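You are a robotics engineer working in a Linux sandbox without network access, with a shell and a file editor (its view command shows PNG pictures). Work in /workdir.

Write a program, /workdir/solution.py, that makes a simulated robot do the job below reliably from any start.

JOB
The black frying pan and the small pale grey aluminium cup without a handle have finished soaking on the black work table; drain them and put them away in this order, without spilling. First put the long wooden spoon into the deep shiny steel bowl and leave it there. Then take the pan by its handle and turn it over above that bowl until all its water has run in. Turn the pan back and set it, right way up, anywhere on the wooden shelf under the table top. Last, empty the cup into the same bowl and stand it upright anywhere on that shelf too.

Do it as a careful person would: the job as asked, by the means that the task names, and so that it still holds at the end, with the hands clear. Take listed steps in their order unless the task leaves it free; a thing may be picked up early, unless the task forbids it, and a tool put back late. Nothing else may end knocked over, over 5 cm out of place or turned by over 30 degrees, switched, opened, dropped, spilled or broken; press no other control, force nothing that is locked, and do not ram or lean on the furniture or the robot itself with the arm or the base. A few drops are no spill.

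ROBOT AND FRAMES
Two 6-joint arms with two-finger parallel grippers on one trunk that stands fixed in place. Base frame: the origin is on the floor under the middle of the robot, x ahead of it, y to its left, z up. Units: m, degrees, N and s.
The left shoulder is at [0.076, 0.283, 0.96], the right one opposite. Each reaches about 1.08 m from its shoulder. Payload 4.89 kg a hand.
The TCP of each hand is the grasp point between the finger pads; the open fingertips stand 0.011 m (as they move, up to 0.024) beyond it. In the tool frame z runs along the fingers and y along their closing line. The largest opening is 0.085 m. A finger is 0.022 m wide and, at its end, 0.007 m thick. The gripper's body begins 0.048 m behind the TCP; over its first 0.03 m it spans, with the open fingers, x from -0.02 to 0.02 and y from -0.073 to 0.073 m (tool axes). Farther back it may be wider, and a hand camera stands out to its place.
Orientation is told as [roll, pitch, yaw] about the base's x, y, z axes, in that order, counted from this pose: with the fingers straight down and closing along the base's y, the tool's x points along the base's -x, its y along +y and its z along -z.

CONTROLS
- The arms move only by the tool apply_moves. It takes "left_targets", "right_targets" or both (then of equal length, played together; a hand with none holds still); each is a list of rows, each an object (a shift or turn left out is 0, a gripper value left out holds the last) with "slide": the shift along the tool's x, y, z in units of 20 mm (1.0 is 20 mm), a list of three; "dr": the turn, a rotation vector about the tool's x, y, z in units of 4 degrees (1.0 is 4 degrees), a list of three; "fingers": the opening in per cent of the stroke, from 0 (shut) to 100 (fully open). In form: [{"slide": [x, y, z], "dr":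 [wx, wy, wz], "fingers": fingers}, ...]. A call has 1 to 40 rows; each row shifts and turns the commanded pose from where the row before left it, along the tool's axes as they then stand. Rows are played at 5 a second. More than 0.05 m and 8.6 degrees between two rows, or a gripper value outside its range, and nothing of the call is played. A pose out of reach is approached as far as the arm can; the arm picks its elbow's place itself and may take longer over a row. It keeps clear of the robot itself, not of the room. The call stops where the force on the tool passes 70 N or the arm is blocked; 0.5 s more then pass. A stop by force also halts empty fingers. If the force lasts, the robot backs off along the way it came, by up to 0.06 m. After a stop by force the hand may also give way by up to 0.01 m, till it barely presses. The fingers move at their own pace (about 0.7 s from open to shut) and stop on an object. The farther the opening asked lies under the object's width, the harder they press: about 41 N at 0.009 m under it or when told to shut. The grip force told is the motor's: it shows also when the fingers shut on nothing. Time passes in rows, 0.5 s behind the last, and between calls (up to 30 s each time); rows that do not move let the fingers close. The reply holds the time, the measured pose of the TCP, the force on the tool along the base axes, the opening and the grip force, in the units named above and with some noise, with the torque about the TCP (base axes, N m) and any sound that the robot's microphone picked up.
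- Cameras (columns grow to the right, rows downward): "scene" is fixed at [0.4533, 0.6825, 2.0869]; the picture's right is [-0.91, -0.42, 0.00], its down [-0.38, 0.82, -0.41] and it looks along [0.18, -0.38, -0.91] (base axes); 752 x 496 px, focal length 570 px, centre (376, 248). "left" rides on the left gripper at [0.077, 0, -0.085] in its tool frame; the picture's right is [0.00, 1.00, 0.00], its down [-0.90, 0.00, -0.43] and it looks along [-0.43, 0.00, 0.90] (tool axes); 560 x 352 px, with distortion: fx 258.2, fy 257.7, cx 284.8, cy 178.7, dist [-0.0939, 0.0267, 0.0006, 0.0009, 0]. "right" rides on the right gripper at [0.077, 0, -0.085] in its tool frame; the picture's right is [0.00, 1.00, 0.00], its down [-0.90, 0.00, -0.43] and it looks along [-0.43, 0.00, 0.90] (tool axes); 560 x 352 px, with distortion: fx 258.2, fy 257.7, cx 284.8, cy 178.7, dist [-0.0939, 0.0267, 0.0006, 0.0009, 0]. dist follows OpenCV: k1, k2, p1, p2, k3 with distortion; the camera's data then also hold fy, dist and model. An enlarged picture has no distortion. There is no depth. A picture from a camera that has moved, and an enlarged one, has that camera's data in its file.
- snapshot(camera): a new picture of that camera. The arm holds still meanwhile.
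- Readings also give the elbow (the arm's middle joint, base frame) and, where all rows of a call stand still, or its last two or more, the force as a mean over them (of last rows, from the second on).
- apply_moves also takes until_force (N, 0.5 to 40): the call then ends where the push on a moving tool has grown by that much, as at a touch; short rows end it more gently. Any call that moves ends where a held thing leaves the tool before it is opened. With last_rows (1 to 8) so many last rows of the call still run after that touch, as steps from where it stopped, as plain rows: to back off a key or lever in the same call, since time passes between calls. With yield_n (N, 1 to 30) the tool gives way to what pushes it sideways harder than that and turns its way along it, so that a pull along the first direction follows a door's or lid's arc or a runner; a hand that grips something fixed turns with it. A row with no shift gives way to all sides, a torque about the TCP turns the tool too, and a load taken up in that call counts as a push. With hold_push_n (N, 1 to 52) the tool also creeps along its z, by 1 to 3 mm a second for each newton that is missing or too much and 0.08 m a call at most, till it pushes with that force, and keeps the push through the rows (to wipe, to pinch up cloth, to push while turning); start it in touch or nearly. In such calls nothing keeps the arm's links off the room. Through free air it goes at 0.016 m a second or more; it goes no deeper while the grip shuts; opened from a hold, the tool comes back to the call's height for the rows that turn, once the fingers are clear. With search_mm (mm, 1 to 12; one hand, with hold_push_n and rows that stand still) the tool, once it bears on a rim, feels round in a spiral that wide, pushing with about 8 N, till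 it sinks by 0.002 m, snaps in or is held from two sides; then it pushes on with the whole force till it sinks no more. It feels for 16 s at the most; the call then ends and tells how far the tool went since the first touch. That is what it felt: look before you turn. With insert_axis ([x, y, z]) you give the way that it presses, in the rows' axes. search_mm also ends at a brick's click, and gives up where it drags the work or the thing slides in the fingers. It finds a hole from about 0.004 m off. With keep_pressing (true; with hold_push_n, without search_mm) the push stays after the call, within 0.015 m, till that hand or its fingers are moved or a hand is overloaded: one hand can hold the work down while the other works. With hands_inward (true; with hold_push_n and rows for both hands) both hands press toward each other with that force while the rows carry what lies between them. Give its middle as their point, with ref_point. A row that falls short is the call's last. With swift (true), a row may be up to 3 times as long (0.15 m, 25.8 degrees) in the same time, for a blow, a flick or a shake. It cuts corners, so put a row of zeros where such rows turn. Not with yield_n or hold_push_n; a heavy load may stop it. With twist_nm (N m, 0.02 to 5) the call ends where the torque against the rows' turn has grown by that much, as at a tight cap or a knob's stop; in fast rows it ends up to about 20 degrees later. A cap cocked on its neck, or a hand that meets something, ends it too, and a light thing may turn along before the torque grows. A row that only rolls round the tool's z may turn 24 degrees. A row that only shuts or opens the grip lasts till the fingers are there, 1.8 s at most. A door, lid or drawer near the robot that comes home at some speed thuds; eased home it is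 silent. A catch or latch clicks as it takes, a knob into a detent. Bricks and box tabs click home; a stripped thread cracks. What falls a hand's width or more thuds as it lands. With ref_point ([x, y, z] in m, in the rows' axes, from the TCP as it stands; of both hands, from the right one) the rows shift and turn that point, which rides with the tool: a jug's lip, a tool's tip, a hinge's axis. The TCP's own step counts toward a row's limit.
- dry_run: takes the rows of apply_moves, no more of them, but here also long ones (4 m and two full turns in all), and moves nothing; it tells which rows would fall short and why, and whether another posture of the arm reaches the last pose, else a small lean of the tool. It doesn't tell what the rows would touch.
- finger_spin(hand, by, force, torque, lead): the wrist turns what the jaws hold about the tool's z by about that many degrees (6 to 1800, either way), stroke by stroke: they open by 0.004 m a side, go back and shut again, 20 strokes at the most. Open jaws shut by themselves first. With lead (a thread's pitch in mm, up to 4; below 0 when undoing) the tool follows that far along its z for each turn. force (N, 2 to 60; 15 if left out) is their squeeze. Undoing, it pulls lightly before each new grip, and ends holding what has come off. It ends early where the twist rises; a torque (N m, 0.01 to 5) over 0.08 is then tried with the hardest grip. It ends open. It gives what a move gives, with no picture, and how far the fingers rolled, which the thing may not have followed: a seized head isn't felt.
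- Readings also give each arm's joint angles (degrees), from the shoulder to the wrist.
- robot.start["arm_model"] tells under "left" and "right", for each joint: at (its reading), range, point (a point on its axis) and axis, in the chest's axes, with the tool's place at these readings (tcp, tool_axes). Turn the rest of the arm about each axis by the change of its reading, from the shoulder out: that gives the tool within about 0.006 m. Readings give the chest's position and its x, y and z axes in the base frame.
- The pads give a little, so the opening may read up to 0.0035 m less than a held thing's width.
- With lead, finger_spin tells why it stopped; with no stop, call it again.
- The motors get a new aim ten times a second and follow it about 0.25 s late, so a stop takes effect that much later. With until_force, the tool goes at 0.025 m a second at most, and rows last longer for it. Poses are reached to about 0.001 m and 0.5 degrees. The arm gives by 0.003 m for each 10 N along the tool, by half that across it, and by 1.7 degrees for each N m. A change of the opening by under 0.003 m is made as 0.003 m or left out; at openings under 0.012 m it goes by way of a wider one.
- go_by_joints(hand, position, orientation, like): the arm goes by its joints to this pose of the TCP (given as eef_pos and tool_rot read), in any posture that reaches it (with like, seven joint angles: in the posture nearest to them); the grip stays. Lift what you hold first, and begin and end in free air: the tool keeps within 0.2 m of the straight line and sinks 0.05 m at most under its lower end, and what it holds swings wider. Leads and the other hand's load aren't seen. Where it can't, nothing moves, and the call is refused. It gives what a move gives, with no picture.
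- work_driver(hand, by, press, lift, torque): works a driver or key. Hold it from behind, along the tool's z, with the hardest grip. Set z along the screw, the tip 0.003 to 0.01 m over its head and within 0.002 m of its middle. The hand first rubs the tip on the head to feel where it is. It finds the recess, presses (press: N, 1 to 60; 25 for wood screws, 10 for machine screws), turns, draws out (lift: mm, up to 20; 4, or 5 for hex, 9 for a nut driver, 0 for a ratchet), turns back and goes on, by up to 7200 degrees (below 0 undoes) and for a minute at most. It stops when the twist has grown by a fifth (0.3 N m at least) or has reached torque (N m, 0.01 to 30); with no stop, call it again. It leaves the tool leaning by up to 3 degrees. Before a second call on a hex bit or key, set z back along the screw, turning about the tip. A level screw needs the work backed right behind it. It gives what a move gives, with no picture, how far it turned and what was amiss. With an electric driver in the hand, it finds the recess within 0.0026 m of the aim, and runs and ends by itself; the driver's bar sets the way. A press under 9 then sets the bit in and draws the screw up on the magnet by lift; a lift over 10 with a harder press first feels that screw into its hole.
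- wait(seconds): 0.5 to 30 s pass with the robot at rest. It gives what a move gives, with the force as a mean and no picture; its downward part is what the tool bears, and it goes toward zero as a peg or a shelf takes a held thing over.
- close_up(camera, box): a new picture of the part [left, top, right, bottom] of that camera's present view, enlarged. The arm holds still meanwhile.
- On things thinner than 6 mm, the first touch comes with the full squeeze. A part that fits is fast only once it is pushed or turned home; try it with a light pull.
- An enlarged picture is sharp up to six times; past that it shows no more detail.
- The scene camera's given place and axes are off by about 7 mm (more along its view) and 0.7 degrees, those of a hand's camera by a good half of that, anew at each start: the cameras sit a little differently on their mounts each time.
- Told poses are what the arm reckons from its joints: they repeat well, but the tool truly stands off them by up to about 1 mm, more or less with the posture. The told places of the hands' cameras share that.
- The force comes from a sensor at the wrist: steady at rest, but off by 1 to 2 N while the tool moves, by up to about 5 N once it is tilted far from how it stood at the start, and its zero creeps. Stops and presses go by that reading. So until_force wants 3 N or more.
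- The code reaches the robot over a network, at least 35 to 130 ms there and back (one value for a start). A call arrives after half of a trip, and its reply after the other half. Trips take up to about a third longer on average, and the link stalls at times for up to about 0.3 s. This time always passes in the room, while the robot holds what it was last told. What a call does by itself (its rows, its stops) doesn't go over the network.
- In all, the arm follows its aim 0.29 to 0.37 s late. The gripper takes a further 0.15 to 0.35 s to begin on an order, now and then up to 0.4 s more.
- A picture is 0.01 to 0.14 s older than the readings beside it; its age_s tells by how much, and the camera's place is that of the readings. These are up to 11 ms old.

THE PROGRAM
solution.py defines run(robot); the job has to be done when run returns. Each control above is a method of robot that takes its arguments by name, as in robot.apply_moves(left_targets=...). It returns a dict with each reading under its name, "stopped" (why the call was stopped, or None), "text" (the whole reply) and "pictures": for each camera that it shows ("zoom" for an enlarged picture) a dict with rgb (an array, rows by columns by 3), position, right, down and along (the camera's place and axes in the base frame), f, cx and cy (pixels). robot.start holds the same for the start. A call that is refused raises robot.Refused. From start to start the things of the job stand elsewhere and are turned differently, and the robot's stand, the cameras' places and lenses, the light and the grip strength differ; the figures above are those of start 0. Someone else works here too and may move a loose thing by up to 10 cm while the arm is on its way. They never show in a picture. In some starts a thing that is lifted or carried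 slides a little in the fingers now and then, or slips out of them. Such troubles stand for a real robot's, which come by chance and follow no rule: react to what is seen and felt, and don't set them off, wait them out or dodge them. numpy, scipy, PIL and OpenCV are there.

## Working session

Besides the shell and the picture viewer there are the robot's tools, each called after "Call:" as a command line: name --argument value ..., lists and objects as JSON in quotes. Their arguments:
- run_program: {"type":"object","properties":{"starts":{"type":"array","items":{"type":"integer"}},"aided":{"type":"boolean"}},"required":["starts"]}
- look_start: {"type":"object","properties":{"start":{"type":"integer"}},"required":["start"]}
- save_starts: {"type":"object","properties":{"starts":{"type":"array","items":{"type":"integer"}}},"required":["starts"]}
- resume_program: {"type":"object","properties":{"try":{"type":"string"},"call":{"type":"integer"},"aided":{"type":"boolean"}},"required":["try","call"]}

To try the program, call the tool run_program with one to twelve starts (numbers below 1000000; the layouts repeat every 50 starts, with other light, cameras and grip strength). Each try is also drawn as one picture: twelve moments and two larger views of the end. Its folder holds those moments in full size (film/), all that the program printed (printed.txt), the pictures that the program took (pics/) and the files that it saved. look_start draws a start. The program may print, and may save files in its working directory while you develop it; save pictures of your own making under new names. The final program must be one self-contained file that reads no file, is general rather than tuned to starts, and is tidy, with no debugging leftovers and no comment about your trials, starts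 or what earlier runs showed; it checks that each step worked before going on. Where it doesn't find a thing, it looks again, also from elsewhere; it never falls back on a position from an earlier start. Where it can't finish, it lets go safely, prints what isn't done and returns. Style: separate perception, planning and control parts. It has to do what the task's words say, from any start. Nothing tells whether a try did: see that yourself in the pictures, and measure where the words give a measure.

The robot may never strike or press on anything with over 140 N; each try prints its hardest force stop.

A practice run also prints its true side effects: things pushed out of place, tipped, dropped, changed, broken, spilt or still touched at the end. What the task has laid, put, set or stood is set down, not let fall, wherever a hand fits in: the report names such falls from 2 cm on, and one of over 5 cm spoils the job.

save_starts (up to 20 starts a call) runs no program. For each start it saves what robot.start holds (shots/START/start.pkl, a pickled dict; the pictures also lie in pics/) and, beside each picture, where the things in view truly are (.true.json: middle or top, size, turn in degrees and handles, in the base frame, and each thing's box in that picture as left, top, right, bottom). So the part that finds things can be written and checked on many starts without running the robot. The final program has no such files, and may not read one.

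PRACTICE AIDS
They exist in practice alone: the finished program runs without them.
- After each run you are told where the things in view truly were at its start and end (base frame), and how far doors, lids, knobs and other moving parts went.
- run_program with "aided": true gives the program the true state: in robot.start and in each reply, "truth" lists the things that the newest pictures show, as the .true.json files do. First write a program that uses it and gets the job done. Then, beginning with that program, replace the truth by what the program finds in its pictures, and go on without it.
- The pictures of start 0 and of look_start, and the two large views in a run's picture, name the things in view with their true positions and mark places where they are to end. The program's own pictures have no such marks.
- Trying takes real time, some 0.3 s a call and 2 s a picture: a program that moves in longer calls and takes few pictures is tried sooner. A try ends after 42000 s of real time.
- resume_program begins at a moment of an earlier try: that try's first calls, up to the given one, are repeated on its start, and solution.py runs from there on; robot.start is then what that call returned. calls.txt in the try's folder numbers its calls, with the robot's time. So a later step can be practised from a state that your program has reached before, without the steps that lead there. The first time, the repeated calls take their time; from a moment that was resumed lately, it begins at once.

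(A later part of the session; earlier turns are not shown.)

```bash
cd /workdir; wc -l src/*.py; cat src/a_head.py; cat src/c_model.py
```

```text
  179 src/a_head.py
  352 src/b_perception.py
  208 src/c_model.py
  346 src/d_plan.py
  180 src/e_control.py
  444 src/f_job.py
 1709 total
"""Put the spoon into the bowl, drain the pan and the cup into it and stand both on the shelf.

The pan is too heavy for one pinch: it is slid round on the table till both hands reach its handle.
Parts: geometry, perception, planning, control, and the job that joins them.
Poses are 4 x 4 matrices in the base frame; lengths are in m and angles in degrees.
"""
from contextlib import contextmanager
from dataclasses import dataclass, replace
from itertools import islice, product

import cv2
import numpy as np
from scipy.interpolate import BSpline, PchipInterpolator
from scipy.ndimage import gaussian_filter1d, map_coordinates
from scipy.optimize import least_squares
from scipy.spatial.transform import Rotation

# Measures of the furniture and of the things. A vessel's frame lies in the middle of its rim, z up,
# the pan's x along its handle. The spoon's frame lies at the tip of its head, x along its shaft.
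TABLE_TOP, TABLE_THICKNESS = 0.928, 0.04
SHELF_TOP, SHELF_THICKNESS = 0.425, 0.03
SPOON_LENGTH, SPOON_RADIUS = 0.299, 0.006
HANDLE_END, HANDLE_SLOPE = 0.316, 12.0
BOTH = LEFT, RIGHT = 'left', 'right'
SCENE = 'scene'
STROKE = 0.085


@dataclass(frozen=True)
class Vessel:
    name: str
    radius: float
    foot_radius: float
    height: float


PAN = Vessel('pan', 0.140, 0.100, 0.048)
BOWL = Vessel('bowl', 0.085, 0.035, 0.101)
CUP = Vessel('cup', 0.042, 0.020, 0.080)


class Trouble(Exception):
    """A step that can't be done."""


# ================================================================================================
# Geometry
# ================================================================================================
X, Y, Z = np.eye(3)
FINGERS_DOWN = np.diag([-1.0, 1.0, -1.0, 1.0])
inverse = np.linalg.inv


def shift(x=0.0, y=0.0, z=0.0):
    """Pose of a shift; arrays give arrays of poses."""
    offset = np.stack(np.broadcast_arrays(x, y, z), -1)
    pose = np.tile(np.eye(4), offset.shape[:-1] + (1, 1))
    pose[..., :3, 3] = offset
    return pose


def turn(axis, degrees):
    """Pose of a turn about a unit axis; an array of angles gives an array of poses."""
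    return spin(np.multiply.outer(np.radians(degrees), axis))


def spin(rotation_vector):
    pose = np.tile(np.eye(4), np.shape(rotation_vector)[:-1] + (1, 1))
    pose[..., :3, :3] = Rotation.from_rotvec(rotation_vector).as_matrix()
    return pose


CAMERA = shift(0.077, 0, -0.085) @ turn(Y, -25.5) @ turn(Z, 90)


def place(pose):
    return pose[..., :3, 3]


def heading(pose):
    return np.degrees(np.arctan2(pose[..., 1, 0], pose[..., 0, 0]))


def moved(pose, offset):
    """The pose shifted along the base axes."""
    return shift(*offset) @ pose


def carry_points(poses, points):
    return points @ np.swapaxes(poses[..., :3, :3], -1, -2) + poses[..., None, :3, 3]


def unit(vectors):
    return vectors / np.linalg.norm(vectors, axis=-1, keepdims=True)


def ring(radius, z=0.0, count=24):
    angle = np.linspace(0, 2 * np.pi, count, endpoint=False)
    return np.c_[radius * np.cos(angle), radius * np.sin(angle), np.full(count, z)]


def handle_point(reach):
    """Point on the handle's axis at this distance from the pan's middle, in the pan's frame."""
    return np.array([reach, 0, 0.003 + (reach - 0.185) * np.tan(np.radians(HANDLE_SLOPE))])


def steps(poses):
    """Shifts and rotation vectors (degrees) from each pose to the next, in the axes of the former."""
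    change = inverse(poses[:-1]) @ poses[1:]
    return place(change), np.degrees(Rotation.from_matrix(change[:, :3, :3]).as_rotvec())


def difference(a, b):
    """Distance and angle between two poses."""
    return tuple(np.linalg.norm(part) for part in steps(np.array([a, b])))


def displacement(vessel, a, b):
    """How far a vessel lies from one pose to the other, at its middle or at its handle."""
    points = np.array([(0, 0, 0), handle_point(0.2) * (vessel is PAN)])
    return np.linalg.norm(carry_points(a, points) - carry_points(b, points), axis=1).max()


def standing(vessel, pose):
    """The vessel upright on the table or the shelf, whichever lies under this pose."""
    x, y, z = place(pose)
    return shift(x, y, vessel.height + (TABLE_TOP if z > TABLE_TOP else SHELF_TOP)) @ turn(Z, heading(pose))


def straight(start, end):
    """Path from one pose to another. A path maps fractions from 0 to 1 to poses."""
    turn_by = Rotation.from_matrix(end[:3, :3] @ start[:3, :3].T).as_rotvec()

    def path(fractions):
        poses = spin(np.outer(fractions, turn_by)) @ start
        poses[:, :3, 3] = place(start) + np.outer(fractions, place(end) - place(start))
        return poses
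    return path


def curve(corners):
    """Function of fractions that runs from the first row to the last and rounds the rows between."""
    degree = min(2, len(corners) - 1)
    knots = np.r_[[0.0] * degree, np.linspace(0, 1, len(corners) - degree + 1), [1.0] * degree]
    return BSpline(knots, np.array(corners, float), degree)


def rounded(corners):
    """Path along corners of (x, y, z, heading, pitch, roll)."""
    line = curve(corners)

    def path(fractions):
        x, y, z, angle, pitch, roll = line(fractions).T
        return shift(x, y, z) @ turn(Z, angle) @ turn(Y, pitch) @ turn(X, roll)
    return path


def corner(pose, near=0.0):
    """A pose as a corner, with the heading that lies within half a turn of near."""
    roll, pitch, angle = Rotation.from_matrix(pose[:3, :3]).as_euler('xyz', degrees=True)
    return np.r_[place(pose), (angle - near + 180) % 360 - 180 + near, pitch, roll]


def rest_of(path, pose):
    """What is left of a path from its pose nearest to this one."""
    fractions = np.linspace(0, 1, 400)
    done = fractions[np.abs(path(fractions) - pose).sum((1, 2)).argmin()]
    return lambda fractions: path(done + (1 - done) * fractions)


def holding(path, grips):
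    """The motion (a path for each hand) that takes a gripped thing along a path."""
    return {side: lambda fractions, grip=grip: path(fractions) @ grip for side, grip in grips.items()}


def sampled(path, count=12):
    return path(np.linspace(0, 1, count))


# ================================================================================================
# Planning: the arm and the room
# ================================================================================================
def dot(a, b):
    return (a * b).sum(-1)


def beads(start, end, radius, count):
    """Spheres (middle, radius) that fill a link."""
    return [(start + (end - start) * k, radius) for k in np.linspace(0, 1, count)]


def joined(links, *names):
    """The spheres of several links as (middles for each pose, radii)."""
    return np.concatenate([links[name][0] for name in names], 1), np.concatenate([links[name][1] for name in names])


def sphere_gap(a, b):
    squares = dot(a[0], a[0])[:, :, None] + dot(b[0], b[0])[:, None] - 2 * a[0] @ np.swapaxes(b[0], 1, 2)
    return (np.sqrt(np.abs(squares)) - a[1][:, None] - b[1]).min((1, 2))


class ArmModel:
    """Closed-form kinematics of an arm (elbow up) and its links as spheres. The right arm mirrors the left."""
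    JOINTS = [0, 1, 3, 4, 5, 6]
    GRIPPER = np.array([(0, y * side, z, radius) for side in (1, -1) for y, z, radius
                        in ((0.02, 0, 0.018), (0.028, -0.028, 0.018), (0.044, -0.058, 0.021), (0.042, -0.085, 0.02))]
                       + [(0.08, 0, -0.097, 0.027), (-0.042, 0, -0.102, 0.022)]
                       + [(0, 0, z, 0.04) for z in np.linspace(-0.105, -0.3, 6)])

    def __init__(self, start, side):
        model = start['arm_model'][LEFT]
        self.flipped = False
        self.mirror = np.diag([1.0, 1.0 if side == LEFT else -1.0, 1.0, 1.0])
        points = np.array(model['point'])[self.JOINTS]
        axes = np.array(model['axis'])[self.JOINTS]
        self.limits = np.array(model['range'])[self.JOINTS]
        self.base = points[0] + start['chest position']
        flat = points - np.outer((points - points[0]) @ axes[1], axes[1])
        self.upper, self.fore = np.linalg.norm(np.diff(flat[1:4], axis=0), axis=1)
        self.aside = (points[0] - points[4]) @ axes[1]
        self.wrist = (points[5] - points[4]) @ axes[4]
        self.hand = np.linalg.norm(points[4] + self.wrist * axes[4] - model['tcp'])

    def frames(self, joints):
        """The arm plane's normal, the elbow, the forearm's end in the wrist's plane, and the wrist's axis."""
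        pan, lift, bend, pitch = np.radians(joints[:, :4]).T
        ahead = np.c_[np.cos(pan), -np.sin(pan), 0 * pan]

        def leaning(angle):
            return ahead * np.sin(angle)[:, None] + Z * np.cos(angle)[:, None]
        normal = np.cross(Z, ahead)
        elbow = self.base + self.upper * leaning(lift)
        joint = elbow + self.fore * leaning(lift + bend) - self.aside * normal
        return normal, elbow, joint, leaning(lift + bend - pitch + np.pi / 2)

    def tool_poses(self, joints):
        normal, _, joint, axis = self.frames(joints)
        swing, roll = np.radians(joints[:, 4:5]), np.radians(joints[:, 5:6])
        along = -normal * np.cos(swing) - np.cross(axis, normal) * np.sin(swing)
        across = -axis * np.cos(roll) + np.cross(along, axis) * np.sin(roll)
        poses = shift(*(joint + self.wrist * axis + self.hand * along).T)
        poses[:, :3, :3] = np.stack([across, np.cross(along, across), along], -1)
        return self.mirror @ poses @ self.mirror

    def joints(self, poses):
        """Joint angles for an array of tool poses; a pose out of reach gets a straight elbow."""
        poses = self.mirror @ poses @ self.mirror
        along, across = poses[:, :3, 2], poses[:, :3, 0]
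        reach = place(poses) - self.hand * along - self.base
        azimuth = np.arctan2(reach[:, 1], reach[:, 0])
        azimuth += np.arcsin(np.minimum(self.aside / np.hypot(reach[:, 0], reach[:, 1]), 1))
        ahead = np.c_[np.cos(azimuth), np.sin(azimuth), 0 * azimuth]
        normal = np.cross(Z, ahead)
        swing = np.arccos(np.clip(-dot(along, normal), -0.999999, 0.999999)) * (-1 if self.flipped else 1)
        axis = np.cross(along, normal) / np.sin(swing)[:, None]
        out, up = dot(reach - self.wrist * axis, ahead), reach[:, 2] - self.wrist * axis[:, 2]
        cosine = (out ** 2 + up ** 2 - self.upper ** 2 - self.fore ** 2) / (2 * self.upper * self.fore)
        bend = np.arccos(np.clip(cosine, -1, 1))
        lift = np.arctan2(out, up) - np.arctan2(self.fore * np.sin(bend), self.upper + self.fore * np.cos(bend))
        pitch = lift + bend + np.pi / 2 - np.arctan2(dot(axis, ahead), axis[:, 2])
        roll = np.arctan2(dot(np.cross(axis, across), along), -dot(axis, across))
        joints = np.degrees(np.c_[-azimuth, lift, bend, pitch, swing, roll])
        middle = self.limits.mean(1)
        joints[0] = (joints[0] - middle + 180) % 360 - 180 + middle
        return np.degrees(np.unwrap(np.radians(joints), axis=0))

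    def links(self, joints, poses):
        normal, elbow, joint, axis = (vectors @ self.mirror[:3, :3] for vectors in self.frames(joints))
        fore_end, centre = joint + self.aside * normal, joint + self.wrist * axis
        base = np.broadcast_to(self.base @ self.mirror[:3, :3], elbow.shape)
        links = {
            'base': beads(base, base - 0.14 * Z, 0.07, 3),
            'upper': beads(base - 0.138 * normal, elbow - 0.138 * normal, 0.055, 7)
            + beads(elbow - 0.16 * normal, elbow + 0.01 * normal, 0.06, 4),
            'fore': beads(elbow, fore_end, 0.042, 9),
            'wrist': beads(fore_end + 0.02 * normal, joint, 0.042, 4) + beads(joint - 0.02 * axis, centre, 0.042, 3),
        }
        links = {name: (np.stack([s[0] for s in spheres], 1), np.array([s[1] for s in spheres]))
                 for name, spheres in links.items()}
        return {**links, 'hand': (carry_points(poses, self.GRIPPER[:, :3]), self.GRIPPER[:, 3])}

    @staticmethod
    def own_room(links, poses):
        """How much nearer the arm may come to itself before the robot keeps it clear."""
        cuff = carry_points(poses, np.array([[0, 0, -0.098]])), np.array([0.077])
        return np.min([sphere_gap(links['hand'], links['fore']), sphere_gap(cuff, links['fore']),
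                       sphere_gap(joined(links, 'wrist', 'hand'), joined(links, 'base', 'upper')) - 0.025], axis=0)


def box(low, high):
    """Obstacles are functions that give the distance of points from them."""
    def distance(points):
        out = np.maximum(np.array(low) - points, points - np.array(high))
        return np.linalg.norm(np.maximum(out, 0), axis=-1) + np.minimum(out.max(-1), 0)
    return distance


def drum(rim, radius):
    """An upright cylinder that ends at the given middle of its rim."""
    def distance(points):
        out = np.stack([np.linalg.norm(points[..., :2] - rim[:2], axis=-1) - radius,
                        np.maximum(points[..., 2] - rim[2], rim[2] - 0.1 - points[..., 2])], -1)
        return np.linalg.norm(np.maximum(out, 0), axis=-1) + np.minimum(out.max(-1), 0)
    return distance


def rod(start, end, radius):
    def distance(points):
        part = np.clip((points - start) @ (end - start) / np.sum((end - start) ** 2), 0, 1)
        return np.linalg.norm(points - start - part[..., None] * (end - start), axis=-1) - radius
    return distance


def body(vessel):
    """Points on the outside of a vessel, in its frame."""
    middle = (vessel.radius + vessel.foot_radius) / 2
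    return np.vstack([ring(vessel.radius), ring(middle + 0.005, -vessel.height / 2),
                      ring(vessel.foot_radius, -vessel.height), ring(vessel.foot_radius / 2, -vessel.height, 8)])


def outline(vessel):
    handle = [handle_point(reach) for reach in np.linspace(0.17, HANDLE_END, 5) if vessel is PAN]
    return np.vstack([body(vessel), *handle])


class Room:
    """What is known to stand about, and how much room a motion of the arms leaves."""
    METRES_PER_DEGREE = 0.002

    def __init__(self, arms, hands):
        self.arms, self.hands = arms, hands
        self.obstacles = {'stand': box([-0.15, -0.53, 0.0], [0.16, 0.53, 0.81])}

    def add_table(self, edge):
        """Only the front strip counts as free: low things stand behind it, and tall ones farther back."""
        self.obstacles['table'] = box([edge, -2, TABLE_TOP - TABLE_THICKNESS], [2, 2, TABLE_TOP])
        self.obstacles['low things'] = box([edge + 0.28, -2, TABLE_TOP], [2, 2, TABLE_TOP + 0.09])
        self.obstacles['tall things'] = box([edge + 0.49, -2, TABLE_TOP], [2, 2, TABLE_TOP + 0.45])

    def add_shelf(self, shelf):
        self.obstacles['shelf'] = box([shelf.front, -2, 0], [2, 2, SHELF_TOP])
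        self.obstacles['right leg'] = box([shelf.front - 0.04, -2, 0], [2, shelf.right, TABLE_TOP - 0.08])
        self.obstacles['left leg'] = box([shelf.front - 0.04, shelf.left, 0], [2, 2, TABLE_TOP - 0.08])
        for number, (low, high) in enumerate(shelf.taken):
            self.obstacles[f'shelf thing {number}'] = box([*low, SHELF_TOP], [*high, SHELF_TOP + 0.15])

    def add_vessel(self, vessel, pose):
        wall = drum(place(pose), vessel.radius)
        handle = rod(*carry_points(pose, np.array([handle_point(PAN.radius), handle_point(HANDLE_END)])), 0.015)
        self.obstacles[vessel.name] = (lambda p: np.minimum(wall(p), handle(p))) if vessel is PAN else wall

    def add_spoon(self, pose):
        self.obstacles['spoon'] = rod(place(pose), place(pose @ shift(SPOON_LENGTH)), SPOON_RADIUS)

    def distance(self, points, ignore=()):
        return min(distance(points).min() for name, distance in self.obstacles.items() if name not in ignore)

    def margins(self, moves, load=None, ignore=(), load_ignores=()):
        """Room left by joints, links and load at each step. Moves are tool poses by side; other arms stand still."""
        obstacles = {name: distance for name, distance in self.obstacles.items() if name not in ignore}
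        result, links = {}, {}
        for side, arm in self.arms.items():
            poses = moves.get(side, self.hands[side][None])
            joints = arm.joints(poses)
            links[side] = own = arm.links(joints, poses)
            if side not in moves:
                continue
            to_limit = np.minimum(joints - arm.limits[:, 0], arm.limits[:, 1] - joints).min(1)
            to_singular = np.minimum(90 - np.abs(np.abs(joints[:, 4]) - 90), joints[:, 2]) - 10
            result[side, 'joints'] = np.minimum(to_limit, to_singular) * self.METRES_PER_DEGREE
            result[side, 'itself'] = arm.own_room(own, poses)
            points, radii = joined(own, 'upper', 'fore', 'wrist', 'hand')
            for name, distance in obstacles.items():
                result[side, name] = (distance(points) - radii).min(1)
        result[LEFT, RIGHT] = sphere_gap(*(joined(own, *own) for own in links.values())) - 0.008
        if load is not None:
            for name in obstacles.keys() - set(load_ignores):
                result['load', name] = obstacles[name](load).min(1)
            for side, own in links.items():
                parts = joined(own, 'base', 'upper', 'fore', *(() if side in moves else ('wrist', 'hand')))
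                result['load', side] = sphere_gap((load[:, ::2], np.zeros(load[:, ::2].shape[1])), parts)
        return result

    def margin(self, moves, load=None, ignore=(), load_ignores=()):
        return least(self.margins(moves, load, ignore, load_ignores))
```

```bash
cd /workdir; cat src/d_plan.py
```

```text
# ================================================================================================
# Planning: grips and motions. A grip is the tool's pose in the frame of the thing it holds.
# ================================================================================================
NEEDED, AMPLE = 0.008, 0.04
STAND_OFF, OVER_HANDLE, OVER_SPOT = 0.07, 0.15, 0.05
# How far the corners of a path may shift and turn, relative to each other.
LEVEL, ANY_WAY = np.array([1, 1, 1, 200, 0, 0]), np.array([1, 1, 1, 200, 100, 100])
SPOON_BALANCE, SPOON_RISE, OVER_SPOON = 0.135, 0.14, 0.13
SPOON_LEAN, SPOON_REST = 50.0, 41.5
# By tilt: how high the lip must be over the bowl's rim for the vessel and the hands to clear it,
# and after how many seconds each tilt is reached, so that the water runs in a thin, even stream.
LIP_OVER_BOWL = {PAN: PchipInterpolator((0, 20, 40, 90, 140), (0.076, 0.052, 0.03, 0.028, 0.04)),
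                 CUP: PchipInterpolator((0, 45, 60, 90, 140), (0.1, 0.07, 0.062, 0.048, 0.048))}
TILT_TIMES = {PAN: ((0, 10, 20, 26, 36, 60, 140), (0, 1.8, 5, 6.6, 8.4, 11, 17)),
              CUP: ((0, 20, 50, 85, 140), (0, 1.4, 3.4, 5.6, 8.2))}


def least(margins, only=None):
    return min(room.min() for parts, room in margins.items() if only is None or only in parts)


def easing(margins):
    """A row for each kind of margin along a way. A tight start doesn't count against the way out of it."""
    rows = np.array(list(margins.values()))
    return rows + np.maximum(0.012 - rows[:, :1], 0) * np.maximum(np.linspace(1, -3, rows.shape[1]), 0)


def best(what, options, margin, cost=lambda option: 0.0, needed=NEEDED, ample=AMPLE):
    """The option that leaves most room, up to an ample margin, at least cost."""
    chosen, score = None, -np.inf
    for option in sorted(options, key=cost):
        if ample - cost(option) <= score:
            break
        room = margin(option)
        if room >= needed and min(room, ample) - cost(option) > score:
            chosen, score = option, min(room, ample) - cost(option)
    if chosen is None:
        raise Trouble(f'there is no room to {what}')
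    return chosen


def eased(what, sketches, freedom, margins):
    """The corners of a way that leaves room: the most promising sketch, with its inner corners shifted as needed."""
    def rooms(corners):
        return easing(margins(corners))

    def lack(corners):
        return np.maximum(AMPLE - rooms(corners), 0).ravel()

    def roomy(corners, wanted):
        """Whether the way leaves this much, as far as its ends allow."""
        rows = rooms(corners)
        fractions = np.linspace(0, 1, rows.shape[1])
        ends = np.minimum(rows[:, :1] + 0.06 * fractions, rows[:, -1:] + 0.06 * fractions[::-1])
        return rows.min() > NEEDED and np.all(rows > np.minimum(wanted, np.minimum(ends, rows[:, [0, -1]].max(1)[:, None]) - 0.003))

    def shifted(values, corners):
        return corners + np.pad(values.reshape(len(corners) - 2, -1) * freedom, ((1, 1), (0, 0)))
    results = []
    for corners in sorted(np.array(sketches, float), key=lambda corners: np.sum(lack(corners) ** 2))[:3]:
        if not roomy(corners, 0.032):
            values = least_squares(lambda values: np.r_[lack(shifted(values, corners)) ** 1.5, 0.004 * values],
                                   np.zeros(corners[1:-1].size), x_scale=0.05, max_nfev=20, ftol=0.01).x
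            corners = shifted(values, corners)
        if roomy(corners, 0.022):
            return corners
        results.append(corners)
    return best(what, results, lambda corners: rooms(corners).min(), lambda corners: np.sum(lack(corners) ** 2))


def spoon_grips(spoon):
    """From above at its point of balance, so that it has no urge to swing, with the fingertips clear of the table."""
    tools = [spoon @ shift(SPOON_BALANCE) @ turn(Y, lean) @ turn(Z, flip) @ FINGERS_DOWN @ shift(z=-0.006)
             for lean, flip in product((25, 10), (180, 0))]
    return [inverse(spoon) @ tool @ shift(z=min(0, place(tool)[2] - TABLE_TOP - 0.028)) for tool in tools]


def pan_pinch(lean):
    """From above on the handle. It can't bear the pan, but slides and turns it on the table."""
    return shift(*handle_point(0.18)) @ turn(Y, -lean) @ turn(Z, 180) @ FINGERS_DOWN


def handle_grip(reach, slant, roll):
    handle = shift(*handle_point(reach)) @ turn(Y, -HANDLE_SLOPE)
    return handle @ turn(X, roll) @ turn(Z, slant) @ turn(Y, -90) @ turn(Z, -90) @ shift(z=-0.005)


# The left jaws shut from above and below near the pan. The right ones shut from both sides at the handle's end,
# a little high, since that end strives upward.
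PAN_GRIPS = {LEFT: handle_grip(0.175, -73, 0), RIGHT: shift(z=0.002) @ handle_grip(0.297, 25, 90)}
# From the side, camera on top, where the cup's wall is steep and still narrow enough for the jaws.
CUP_GRIP = shift(z=0.045 - CUP.height) @ turn(Y, -75) @ turn(Z, 180) @ FINGERS_DOWN @ shift(z=-0.005)


def cup_pinch(angle, flip):
    """From above on the cup's wall."""
    return turn(Z, angle) @ shift(CUP.radius - 0.002) @ turn(Y, 7) @ turn(Z, 90 + flip) @ FINGERS_DOWN @ shift(z=0.004)


def looking(target, distance, way, dip, roll=180.0):
    """Tool pose whose camera has the target in the part of its picture that the fingers leave free."""
    camera = shift(*target) @ turn(Z, way - 90) @ turn(X, -90 - dip) @ shift(z=-distance) @ turn(Z, roll) @ turn(X, -9)
    return camera @ inverse(CAMERA)


def spoon_in_bowl(bowl, angle, lean):
    """The spoon with its tip just over the bowl's bottom."""
    return shift(*place(bowl)) @ turn(Z, angle) @ shift(-0.032, 0, 0.012 - BOWL.height) @ turn(Y, -lean)


def pan_in_hands(pan, hands_then, hands_now):
    """Where the pan is now, by how the line through both hands has shifted and turned since they gripped it."""
    carried = hands_now[LEFT] @ inverse(hands_then[LEFT])
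    pivot = place(hands_now[LEFT])
    twist = np.cross(unit(place(carried @ hands_then[RIGHT]) - pivot), unit(place(hands_now[RIGHT]) - pivot))
    return shift(*pivot) @ spin(twist) @ shift(*-pivot) @ carried @ pan


@dataclass(frozen=True)
class Pour:
    """A vessel's turn about its lip, which stays low over the bowl's middle."""
    vessel: Vessel
    lip: float       # the way from the lip to the vessel's middle, counted from its heading
    first: float     # its heading while level
    last: float      # its heading from a tilt of 120 degrees on
    tilt: float      # the farthest tilt

    def poses(self, bowl, tilts):
        tilts = np.asarray(tilts, float)
        way = np.interp(tilts, (0, 120), (self.first, self.last)) + self.lip
        lip = shift(*place(bowl)) @ turn(Z, way) @ shift(0.005, 0, LIP_OVER_BOWL[self.vessel](tilts))
        return lip @ turn(Y, -tilts) @ shift(self.vessel.radius) @ turn(Z, -self.lip)

    def tilts(self, rate):
        """The tilts at this many steps a second, with a gentle start and end."""
        angles, times = TILT_TIMES[self.vessel]
        tilts = PchipInterpolator(times, angles)(np.arange(0, np.interp(self.tilt, angles, times), 1 / rate))
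        return gaussian_filter1d(np.r_[[0.0] * 3, tilts, [self.tilt] * 5], 1.5, mode='nearest')


class Planner:
    """Chooses among ways to do each step by the room that they leave."""

    def __init__(self, start, hands):
        self.arms = {side: ArmModel(start, side) for side in BOTH}
        self.room = Room(self.arms, hands)
        self.hands, self.edge, self.shelf = hands, None, None

    @contextmanager
    def wrist_flipped(self):
        """Plan for the left arm's other posture, in which its camera stays on top of a level hand."""
        before, self.arms[LEFT].flipped = self.arms[LEFT].flipped, True
        try:
            yield
        finally:
            self.arms[LEFT].flipped = before

    def carrying_margins(self, vessel, grips, poses, ignore=(), load_ignores=()):
        return self.room.margins({side: poses @ grip for side, grip in grips.items()},
                                 carry_points(poses, outline(vessel)), (vessel.name, *ignore), load_ignores)

    def transit(self, side, goal, load=None, ignore=()):
        """Motion in which the joints turn evenly: over the things or round the table's edge, and well clear of the other arm."""
        arm, start = self.arms[side], self.hands[side]

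        def margins(corners):
            poses = arm.tool_poses(sampled(curve(corners), 30))
            rooms = self.room.margins({side: poses}, None if load is None else carry_points(poses, load), ignore)
            return {**rooms, BOTH: 0.4 * rooms[BOTH] + 0.004}
        ways = [[moved(start, rise * Z), moved(goal, rise * Z)] for rise in (0.0, 0.1, 0.2)]
        if min(place(start)[2], place(goal)[2]) < TABLE_TOP:
            ways += [[moved(pose, [self.edge - 0.12 - place(pose)[0], aside, 0.05]) for pose in (start, goal)]
                     for aside in (0.0, 0.2, -0.2)]
        sketches = [[arm.joints(pose[None])[0] for pose in (start, *way, goal)] for way in ways]
        line = curve(eased(f'move the {side} arm', sketches, 150.0, margins))
        return {side: lambda fractions: arm.tool_poses(line(fractions))}

    def viewpoints(self, side, target, distance, dips=(75, 55)):
        """Poses to look at a place from, the nearest first and each from another side."""
        arm = self.arms[side]
        now, rated = arm.joints(self.hands[side][None]), []
        for way, dip, roll in product(range(-90, 91, 30), dips, range(0, 360, 45)):
            pose = looking(target, distance, way, dip, roll)[None]
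            sight = np.linspace(place(pose[0] @ CAMERA), target, 20)
            if self.room.margin({side: pose}) > 0.025 and self.room.obstacles['table'](sight).min() > 0.01:
                rated.append((np.linalg.norm(arm.joints(pose) - now) + 2 * abs(dip - dips[0]), way, pose[0]))
        while rated:
            _, way, pose = min(rated, key=lambda entry: entry[0])
            rated = [entry for entry in rated if abs(entry[1] - way) > 45]
            yield pose

    def lookout(self, bowl):
        """Pose from which the right hand watches the bowl, out of the left arm's way."""
        def pose(option):
            return looking(place(bowl) - 0.05 * Y, *option)
        return pose(best('watch the bowl', product((0.58, 0.68), (75, 60), (44, 36), (180, 135, 225)),
                         lambda option: self.room.margin({RIGHT: pose(option)[None]}),
                         lambda option: 0.02 * option[0] - 1e-4 * (option[1] + option[2] - abs(option[3] - 180) / 9)))

    def route(self, what, vessel, grips, sketches, freedom, load_ignores):
        """Path of a carried vessel."""
        return rounded(eased(what, sketches, freedom, lambda corners: self.carrying_margins(
            vessel, grips, sampled(rounded(corners), 6 * len(corners)), (), load_ignores)))

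    def pour_margins(self, pour, grips, bowl):
        poses = pour.poses(bowl, np.linspace(0, pour.tilt, 12))
        if pour.vessel is PAN:
            poses = np.concatenate([[moved(poses[0], OVER_SPOON * Z)], poses])
        with self.wrist_flipped():
            return self.carrying_margins(pour.vessel, grips, poses, ('pan',), ('bowl',))

    def pan_pour(self, grips, bowl):
        """The lip lies between the pan's nose and its side; the nearer the nose, the less the grips bear."""
        options = [Pour(PAN, *values) for values in product((53, 57, 61), (232, 240, 248), (285, 298, 310), (132, 120, 105))]
        return best('turn the pan over', options, lambda pour: least(self.pour_margins(pour, grips, bowl)),
                    lambda pour: pour.lip * 6e-4 - pour.tilt * 4e-4 + (pour.last - pour.first) * 5e-5, ample=0.016)

    def spoon_place(self, spoon, grips, places):
        """One of the grips, and the way that the spoon is to lean in the bowl: out of the pan's way and not over the cup."""
        bowl, free = places[BOWL], {}
        pour, (pinch, slide) = self.pan_pour(PAN_GRIPS, bowl), self.pan_slide(places)
        for angle in np.arange(20.0, 91, 10):
            self.room.add_spoon(spoon_in_bowl(bowl, angle, SPOON_REST))
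            rooms = self.pour_margins(pour, PAN_GRIPS, bowl), self.sliding_margins(pinch, slide), self.lifting_margins(slide([1])[0])
            free[angle] = min(*(least(margins, 'spoon') for margins in rooms),
                              0.01 + self.room.obstacles['spoon'](place(places[CUP]) + 0.1 * Z) / 4)
        del self.room.obstacles['spoon']

        def margin(option):
            ends, grip = (spoon, spoon_in_bowl(bowl, option[1], SPOON_LEAN)), grips[option[0]]
            poses = np.array([spoon @ grip @ shift(z=-SPOON_RISE),
                              *(moved(end, rise * Z) @ grip for end in ends for rise in (0, SPOON_RISE))])
            return min(self.room.margin({LEFT: poses}, ignore=('pan', 'bowl', 'table', 'low things')), free[option[1]])
        number, angle = best('lean the spoon in the bowl', product(range(len(grips)), free), margin,
                             lambda option: abs(option[1] - 50) * 1e-4 + option[0] * 2e-3, ample=0.025)
        return grips[number], angle

    def lifting_margins(self, pan):
        """Room for both hands to come at the handle of a pan that stands here, and to raise it."""
        poses = shift(z=np.array([0, 0.05, 0.1, 0.15])) @ pan
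        moves = {side: np.concatenate([[pan @ grip @ shift(z=-STAND_OFF)], poses @ grip]) for side, grip in PAN_GRIPS.items()}
        with self.wrist_flipped():
            return self.room.margins(moves, carry_points(np.concatenate([[pan], poses]), outline(PAN)), ('pan',), ('table',))

    def sliding_margins(self, pinch, path):
        return self.carrying_margins(PAN, {LEFT: pinch}, sampled(path, 20), ('low things',), ('table', 'tall things'))

    def pan_slide(self, places):
        """Grip and path to slide the pan clear of the bowl and the cup and turn its handle out over the table's edge."""
        start = corner(places[PAN], -70)
        x, clear = self.edge + PAN.foot_radius - 0.01, max(place(places[vessel])[1] + vessel.radius for vessel in (BOWL, CUP))

        def at(y, angle):
            return np.array([x, y, start[2], angle, 0, 0])

        def goal_margin(goal):
            margins = self.lifting_margins(rounded([goal, goal])([0])[0])
            return min(least(margins), least(margins, 'load') - 0.02)
        goals = [at(clear + PAN.radius + gap, angle) for gap in np.arange(0.03, 0.35, 0.04) for angle in range(-145, -109, 5)]
        turning = max(start[1], clear + HANDLE_END + 0.04) if start[3] > -110 else start[1]
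        goal = best('turn the pan', goals, goal_margin, lambda goal: abs(goal[1] - turning) * 0.03)
        way = turning - start[1]
        path = rounded([start, at(start[1] + 0.1 * way, start[3]), at(start[1] + 0.5 * way, start[3] - 12),
                        at(turning, min(start[3] - 45, -45)), at(turning, -110), goal] if start[3] > -90 else [start, goal])

        def lean_margin(lean):
            above = places[PAN] @ pan_pinch(lean) @ shift(z=-OVER_HANDLE)
            return min(easing(self.sliding_margins(pan_pinch(lean), path)).min(),
                       least(self.room.margins({LEFT: above[None]}), 'joints'))
        lean = best('slide the pan', (11, 20, 30, 40, 0), lean_margin, lambda lean: abs(lean - 11) * 1e-3, 0.004, 0.025)
        return pan_pinch(lean), path

    def pan_to_bowl(self, grips, start, goal):
        """Level path from just over the table to a place high over the goal, passing above the spoon."""
        start, goal = corner(start, 240), corner(goal, 240)
        up = np.r_[start[:2], goal[2], start[3:]]
        return self.route('carry the pan to the bowl', PAN, grips, [[start, (start + 3 * up) / 4, (up + goal) / 2, goal]],
                          LEVEL, ('table',))

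    def shelf_spot(self, vessel, grips, headings):
        """Where the vessel is to stand on the shelf, as a corner."""
        def margin(spot):
            poses = sampled(rounded([spot, spot + [0, 0, 0.04, 0, 0, 0], spot + [-0.1, 0, 0.05, 0, 0, 0]]), 3)
            leaving = {side: poses[:1] @ grip @ shift(z=-STAND_OFF) for side, grip in grips.items()}
            return min(least(self.carrying_margins(vessel, grips, poses, (), ('shelf',))),
                       self.room.margin(leaving, ignore=(vessel.name,)))
        x = self.shelf.front + vessel.foot_radius + (0.025 if vessel is PAN else 0.045)
        spots = [np.array([x, y, SHELF_TOP + vessel.height, angle, 0, 0]) for angle in headings
                 for y in np.arange(self.shelf.right + vessel.radius, self.shelf.left - vessel.radius, 0.025)]
        return best(f'stand the {vessel.name} on the shelf', spots, margin, lambda spot: 0.003 * spot[1], 0.004)

    def shelf_route(self, vessel, grips, start, spot, gates, freedom):
        """Path from over the bowl through one of the gates before the table's edge to just over the spot on the shelf."""
        start, goal = corner(start, spot[3]), spot + [0, 0, OVER_SPOT, 0, 0, 0]
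        heights = (start[2], TABLE_TOP + 0.03, TABLE_TOP - 0.14)
        sketches = [[start, *(np.insert(gate, 2, z) for z in heights), goal + [-0.2, 0, 0.15, 0, 0, 0],
                     goal + [-0.08, 0, 0.03, 0, 0, 0], goal] for gate in gates]
        return self.route(f'bring the {vessel.name} to the shelf', vessel, grips, sketches, freedom, ())

    def pan_to_shelf(self, grips, start):
        spot = self.shelf_spot(PAN, grips, np.arange(200.0, 236, 5))
        gates = [(self.edge - 0.19, y, angle, -10, -10) for y, angle in ((0.15, 230), (0.3, 245), (0.4, 260), (0.5, 275))]
        return self.shelf_route(PAN, grips, start, spot, gates, ANY_WAY)

    def cup_to_shelf(self, grips, start):
        spot = self.shelf_spot(CUP, grips, np.arange(-45.0, 46, 15))
        gates = [(self.edge - 0.11, y, angle, 0, 0) for y, angle in product((-0.1, 0.1, 0.3, 0.6, 0.8), (-60, -20, 20, 60))]
        return self.shelf_route(CUP, grips, start, spot, gates, LEVEL)

    def cup_approach(self, cup):
        """The heading from which the hand has most room to come at the cup, and that room."""
        def margin(angle):
            grasp = shift(*place(cup)) @ turn(Z, angle) @ CUP_GRIP
            poses = np.array([moved(grasp @ shift(z=-0.11), 0.06 * Z), grasp @ shift(z=-0.06), grasp, moved(grasp, 0.1 * Z)])
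            return min(AMPLE, self.room.margin({LEFT: poses}, ignore=('cup', 'table')))
        with self.wrist_flipped():
            angle = max(np.arange(-80.0, 81, 10), key=lambda angle: margin(angle) - abs(angle) * 5e-5)
            return angle, margin(angle)

    def cup_fetch(self, cup, bowl):
        """Pinch for a cup that the hand can't come at from the side, and a place near the table's edge where it can."""
        def spot_margin(spot):
            return min(self.cup_approach(spot)[1], self.room.distance(carry_points(spot, outline(CUP)), ('table', 'cup')) - 0.03)

        def pinch_margin(pinch):
            poses = np.array([moved(pose, rise * Z) for pose in (cup, spot) for rise in (0, 0.12)]) @ pinch
            return self.room.margin({LEFT: poses}, ignore=('cup', 'low things'))
        spots = [shift(self.edge + 0.1, place(bowl)[1] + aside, place(cup)[2]) @ turn(Z, heading(cup))
                 for aside in (-0.2, -0.26, 0.2, 0.26, 0.32)]
        spot = best('stand the cup in the open', spots, spot_margin, lambda spot: 0.02 * difference(cup, spot)[0])
        return best('pinch the cup', [cup_pinch(*option) for option in product(range(0, 360, 30), (0, 180))], pinch_margin), spot

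    def cup_pour(self, grips, start, bowl):
        pours = [Pour(CUP, lip, angle, angle, 125) for lip in (-90, 90) for angle in np.arange(-60.0, 61, 15)]
        return best('empty the cup', pours, lambda pour: least(self.pour_margins(pour, grips, bowl)),
                    lambda pour: abs(pour.first - heading(start)) * 5e-5
                    + 0.05 * difference(start, pour.poses(bowl, [0])[0])[0], 0.005, 0.02)

    def cup_route(self, grips, start, goal):
        """Level path over the things on the table."""
        start, goal, height = corner(start), corner(goal, heading(start)), TABLE_TOP + BOWL.height + CUP.height + 0.03
        up, over = (np.r_[end[:2], height, end[3:]] for end in (start, goal))
        sketches = [[start, up, (up + over) / 2 - [back, 0, 0, 0, 0, 0], over, goal] for back in (0.0, 0.12)]
        return self.route('carry the cup', CUP, grips, sketches, LEVEL, ('table',))
```

```bash
cd /workdir; cat src/e_control.py
```

```text
# ================================================================================================
# Control
# ================================================================================================
@dataclass(frozen=True)
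class Pace:
    """Top speed (m/s), top rate of turn (degrees/s) and the time taken to reach them."""
    speed: float
    turning: float
    ramp: float


BRISK = Pace(0.22, 38, 0.5)
CAREFUL = Pace(0.07, 20, 0.6)
CARRYING = Pace(0.2, 30, 0.9)
TWO_HANDED = Pace(0.1, 16, 1.2)
STEADY = Pace(0.08, 12, 2.0)
SLIDING = Pace(0.04, 12, 1.6)
CREEPING = Pace(0.012, 4, 1.2)
ROWS_PER_SECOND, ROWS_PER_CALL = 5, 40


def timed(motion, pace):
    """Cut a motion into runs of poses, one for each call, that start and end gently."""
    fractions = np.linspace(0, 1, 200)
    sizes = [np.linalg.norm(part, axis=1) / top for path in motion.values()
             for part, top in zip(steps(path(fractions)), (pace.speed, pace.turning))]
    clock = np.r_[0, np.cumsum(np.max(sizes, axis=0) + 1e-6)]
    calls = int(np.ceil(clock[-1] / (ROWS_PER_CALL / ROWS_PER_SECOND - pace.ramp)))
    share = clock[-1] / calls
    ramp = min(pace.ramp, np.sqrt(share * pace.ramp))
    count = min(ROWS_PER_CALL, int(np.ceil((max(share, ramp) + ramp) * ROWS_PER_SECOND)))
    time = (np.arange(count) + 0.5) / ROWS_PER_SECOND
    progress = np.cumsum(np.sin(np.pi / 2 * np.minimum(1, np.minimum(time, time[::-1]) / ramp)) ** 2)
    runs = [np.interp((call + progress / progress[-1]) * share, clock, fractions) for call in range(calls)]
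    return [{side: path(run) for side, path in motion.items()} for run in runs]


def targets(paths, opening=None):
    """The rows that take each hand from the first of its poses through the others."""
    fingers = {} if opening is None else {'fingers': 100 * opening / STROKE}
    return {f'{side}_targets': [{'slide': (slide / 0.02).tolist(), 'dr': (rotation / 4).tolist(), **fingers}
                                for slide, rotation in zip(*steps(path))] for side, path in paths.items()}


class Control:
    """Both arms with their grippers. Aims are the poses that the hands were last told."""

    def __init__(self, robot):
        self.robot, self.reading = robot, robot.start
        self.aims = {side: self.pose(side) for side in BOTH}
        self.loaded, self.way_back = (), []

    def read(self, side, name):
        return np.array(self.reading[f'{side}_{name}'])

    def pose(self, side):
        pose = shift(*self.read(side, 'eef_pos'))
        pose[:3, :3] = Rotation.from_euler('xyz', self.read(side, 'tool_rot'), degrees=True).as_matrix()
        return pose @ FINGERS_DOWN

    def paths(self, moves):
        """The poses with the start of their rows put first. A loaded arm sags, so its rows start from its aim."""
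        return {side: np.concatenate([[self.aims[side] if side in self.loaded else self.pose(side)], poses])
                for side, poses in moves.items()}

    def reaches(self, moves):
        return 'fall short' not in self.robot.dry_run(**targets(self.paths(moves)))['text']

    def play(self, moves, opening=None, **options):
        """One row for each pose; tells whether all were played without a stop."""
        paths = self.paths(moves)
        sags = {side: inverse(self.pose(side)) @ path[0] for side, path in paths.items()}
        self.reading = self.robot.apply_moves(**targets(paths, opening), **options)
        stopped, short = self.reading['stopped'], 'out of reach' in self.reading['text']
        for side, poses in moves.items():
            self.aims[side] = self.pose(side) @ sags[side] if stopped or short else poses[-1]
        if set(moves) == set(self.loaded):
            played = np.argmin(sum(np.abs(path - self.aims[side]).sum((1, 2)) for side, path in paths.items()))
            self.way_back.append({side: path[:played][::-1] for side, path in paths.items()})
        if short:
            raise Trouble('an arm cannot follow its way')
        return not stopped

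    def play_all(self, moves, opening=None):
        for first in range(0, max(map(len, moves.values())), ROWS_PER_CALL):
            if not self.play({side: poses[first:first + ROWS_PER_CALL] for side, poses in moves.items()}, opening):
                raise Trouble(self.reading['stopped'])
        for side in moves:
            distance, angle = difference(self.aims[side], self.pose(side))
            if distance > 0.025 or angle > 7:
                self.aims[side] = self.pose(side)
                raise Trouble(f'the {side} arm fell short of its goal')

    def follow(self, motion, pace, opening=None):
        for moves in timed(motion, pace):
            self.play_all(moves, opening)

    def go(self, goals, pace, opening=None):
        self.follow({side: straight(self.aims[side], goal) for side, goal in goals.items()}, pace, opening)

    def go_by_joints(self, side, goal, joints):
        angles = Rotation.from_matrix((goal @ FINGERS_DOWN)[:3, :3]).as_euler('xyz', degrees=True)
        self.reading = self.robot.go_by_joints(hand=side, position=place(goal).tolist(),
                                               orientation=angles.tolist(), like=np.insert(joints, 2, 0).tolist())
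        self.aims[side] = self.pose(side)
        if self.reading['stopped']:
            raise Trouble(self.reading['stopped'])

    def flipped(self, side):
        return bool(self.read(side, 'joint angles')[5] < 0)

    def feel_towards(self, goals, force):
        """Go slowly until the push has grown by this force; tells whether it did."""
        count = int(max(difference(self.aims[side], goal)[0] for side, goal in goals.items()) / 0.004) + 2
        moves = {side: sampled(straight(self.aims[side], goal), count)[1:] for side, goal in goals.items()}
        return not self.play(moves, until_force=force)

    def lower_to_touch(self, depth, force):
        return self.feel_towards({side: moved(self.aims[side], -depth * Z) for side in self.loaded}, force)

    def go_back(self):
        """Take what is held back along the way that it came."""
        for moves in self.way_back[::-1]:
            self.play_all(moves)

    def set_opening(self, sides, opening):
        rows = [{'fingers': 100 * opening / STROKE}]
        self.reading = self.robot.apply_moves(**{f'{side}_targets': rows for side in sides})

    def grip(self, sides):
        """Shut the jaws, one hand after the other."""
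        self.loaded, self.way_back = sides, []
        for side in sides:
            self.set_opening([side], 0.0)

    def release(self, opening):
        sides, self.loaded = self.loaded, ()
        self.set_opening(sides, opening)

    def holds(self, side, widths):
        return widths[0] < self.read(side, 'opening') < widths[1] and self.read(side, 'grasp_force') > 5

    def weight(self):
        """The downward force on the loaded hands."""
        return -sum(self.read(side, 'wrist_force')[2] for side in self.loaded)

    def wait(self, seconds):
        self.reading = self.robot.wait(seconds=seconds)


class Cameras:
    """Takes pictures, and makes up for how each camera sits off its told place."""

    def __init__(self, robot, control):
        self.robot, self.control = robot, control
        self.errors = {}
        self.whole_scene = View(robot.start['pictures'][SCENE])

    def hand(self, side):
        picture = self.robot.snapshot(camera=side)['pictures'][side]
        opening = self.control.read(side, 'opening')
        if side not in self.errors:
            self.errors[side] = mount_error(HandView(picture, np.eye(4), opening))
        return HandView(picture, self.errors[side], opening)

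    def scene(self, target):
        """The scene camera's enlarged picture round a place, or None where that is out of its sight."""
        size = np.array(self.whole_scene.rgb.shape[1::-1])
        middle = self.whole_scene.pixels(target)
        if not (np.all(middle > 0) and np.all(middle < size)):
            return None
        half = np.minimum(self.whole_scene.scale(target) * np.array([0.45, 0.3]), size / 2)
        middle = np.clip(middle, half, size - half)
        box = np.r_[middle - half, middle + half].round().astype(int).tolist()
        return View(self.robot.close_up(camera=SCENE, box=box)['pictures']['zoom'], self.errors[SCENE])

    def view(self, camera, target):
        return self.scene(target) if camera == SCENE else self.hand(camera)
```

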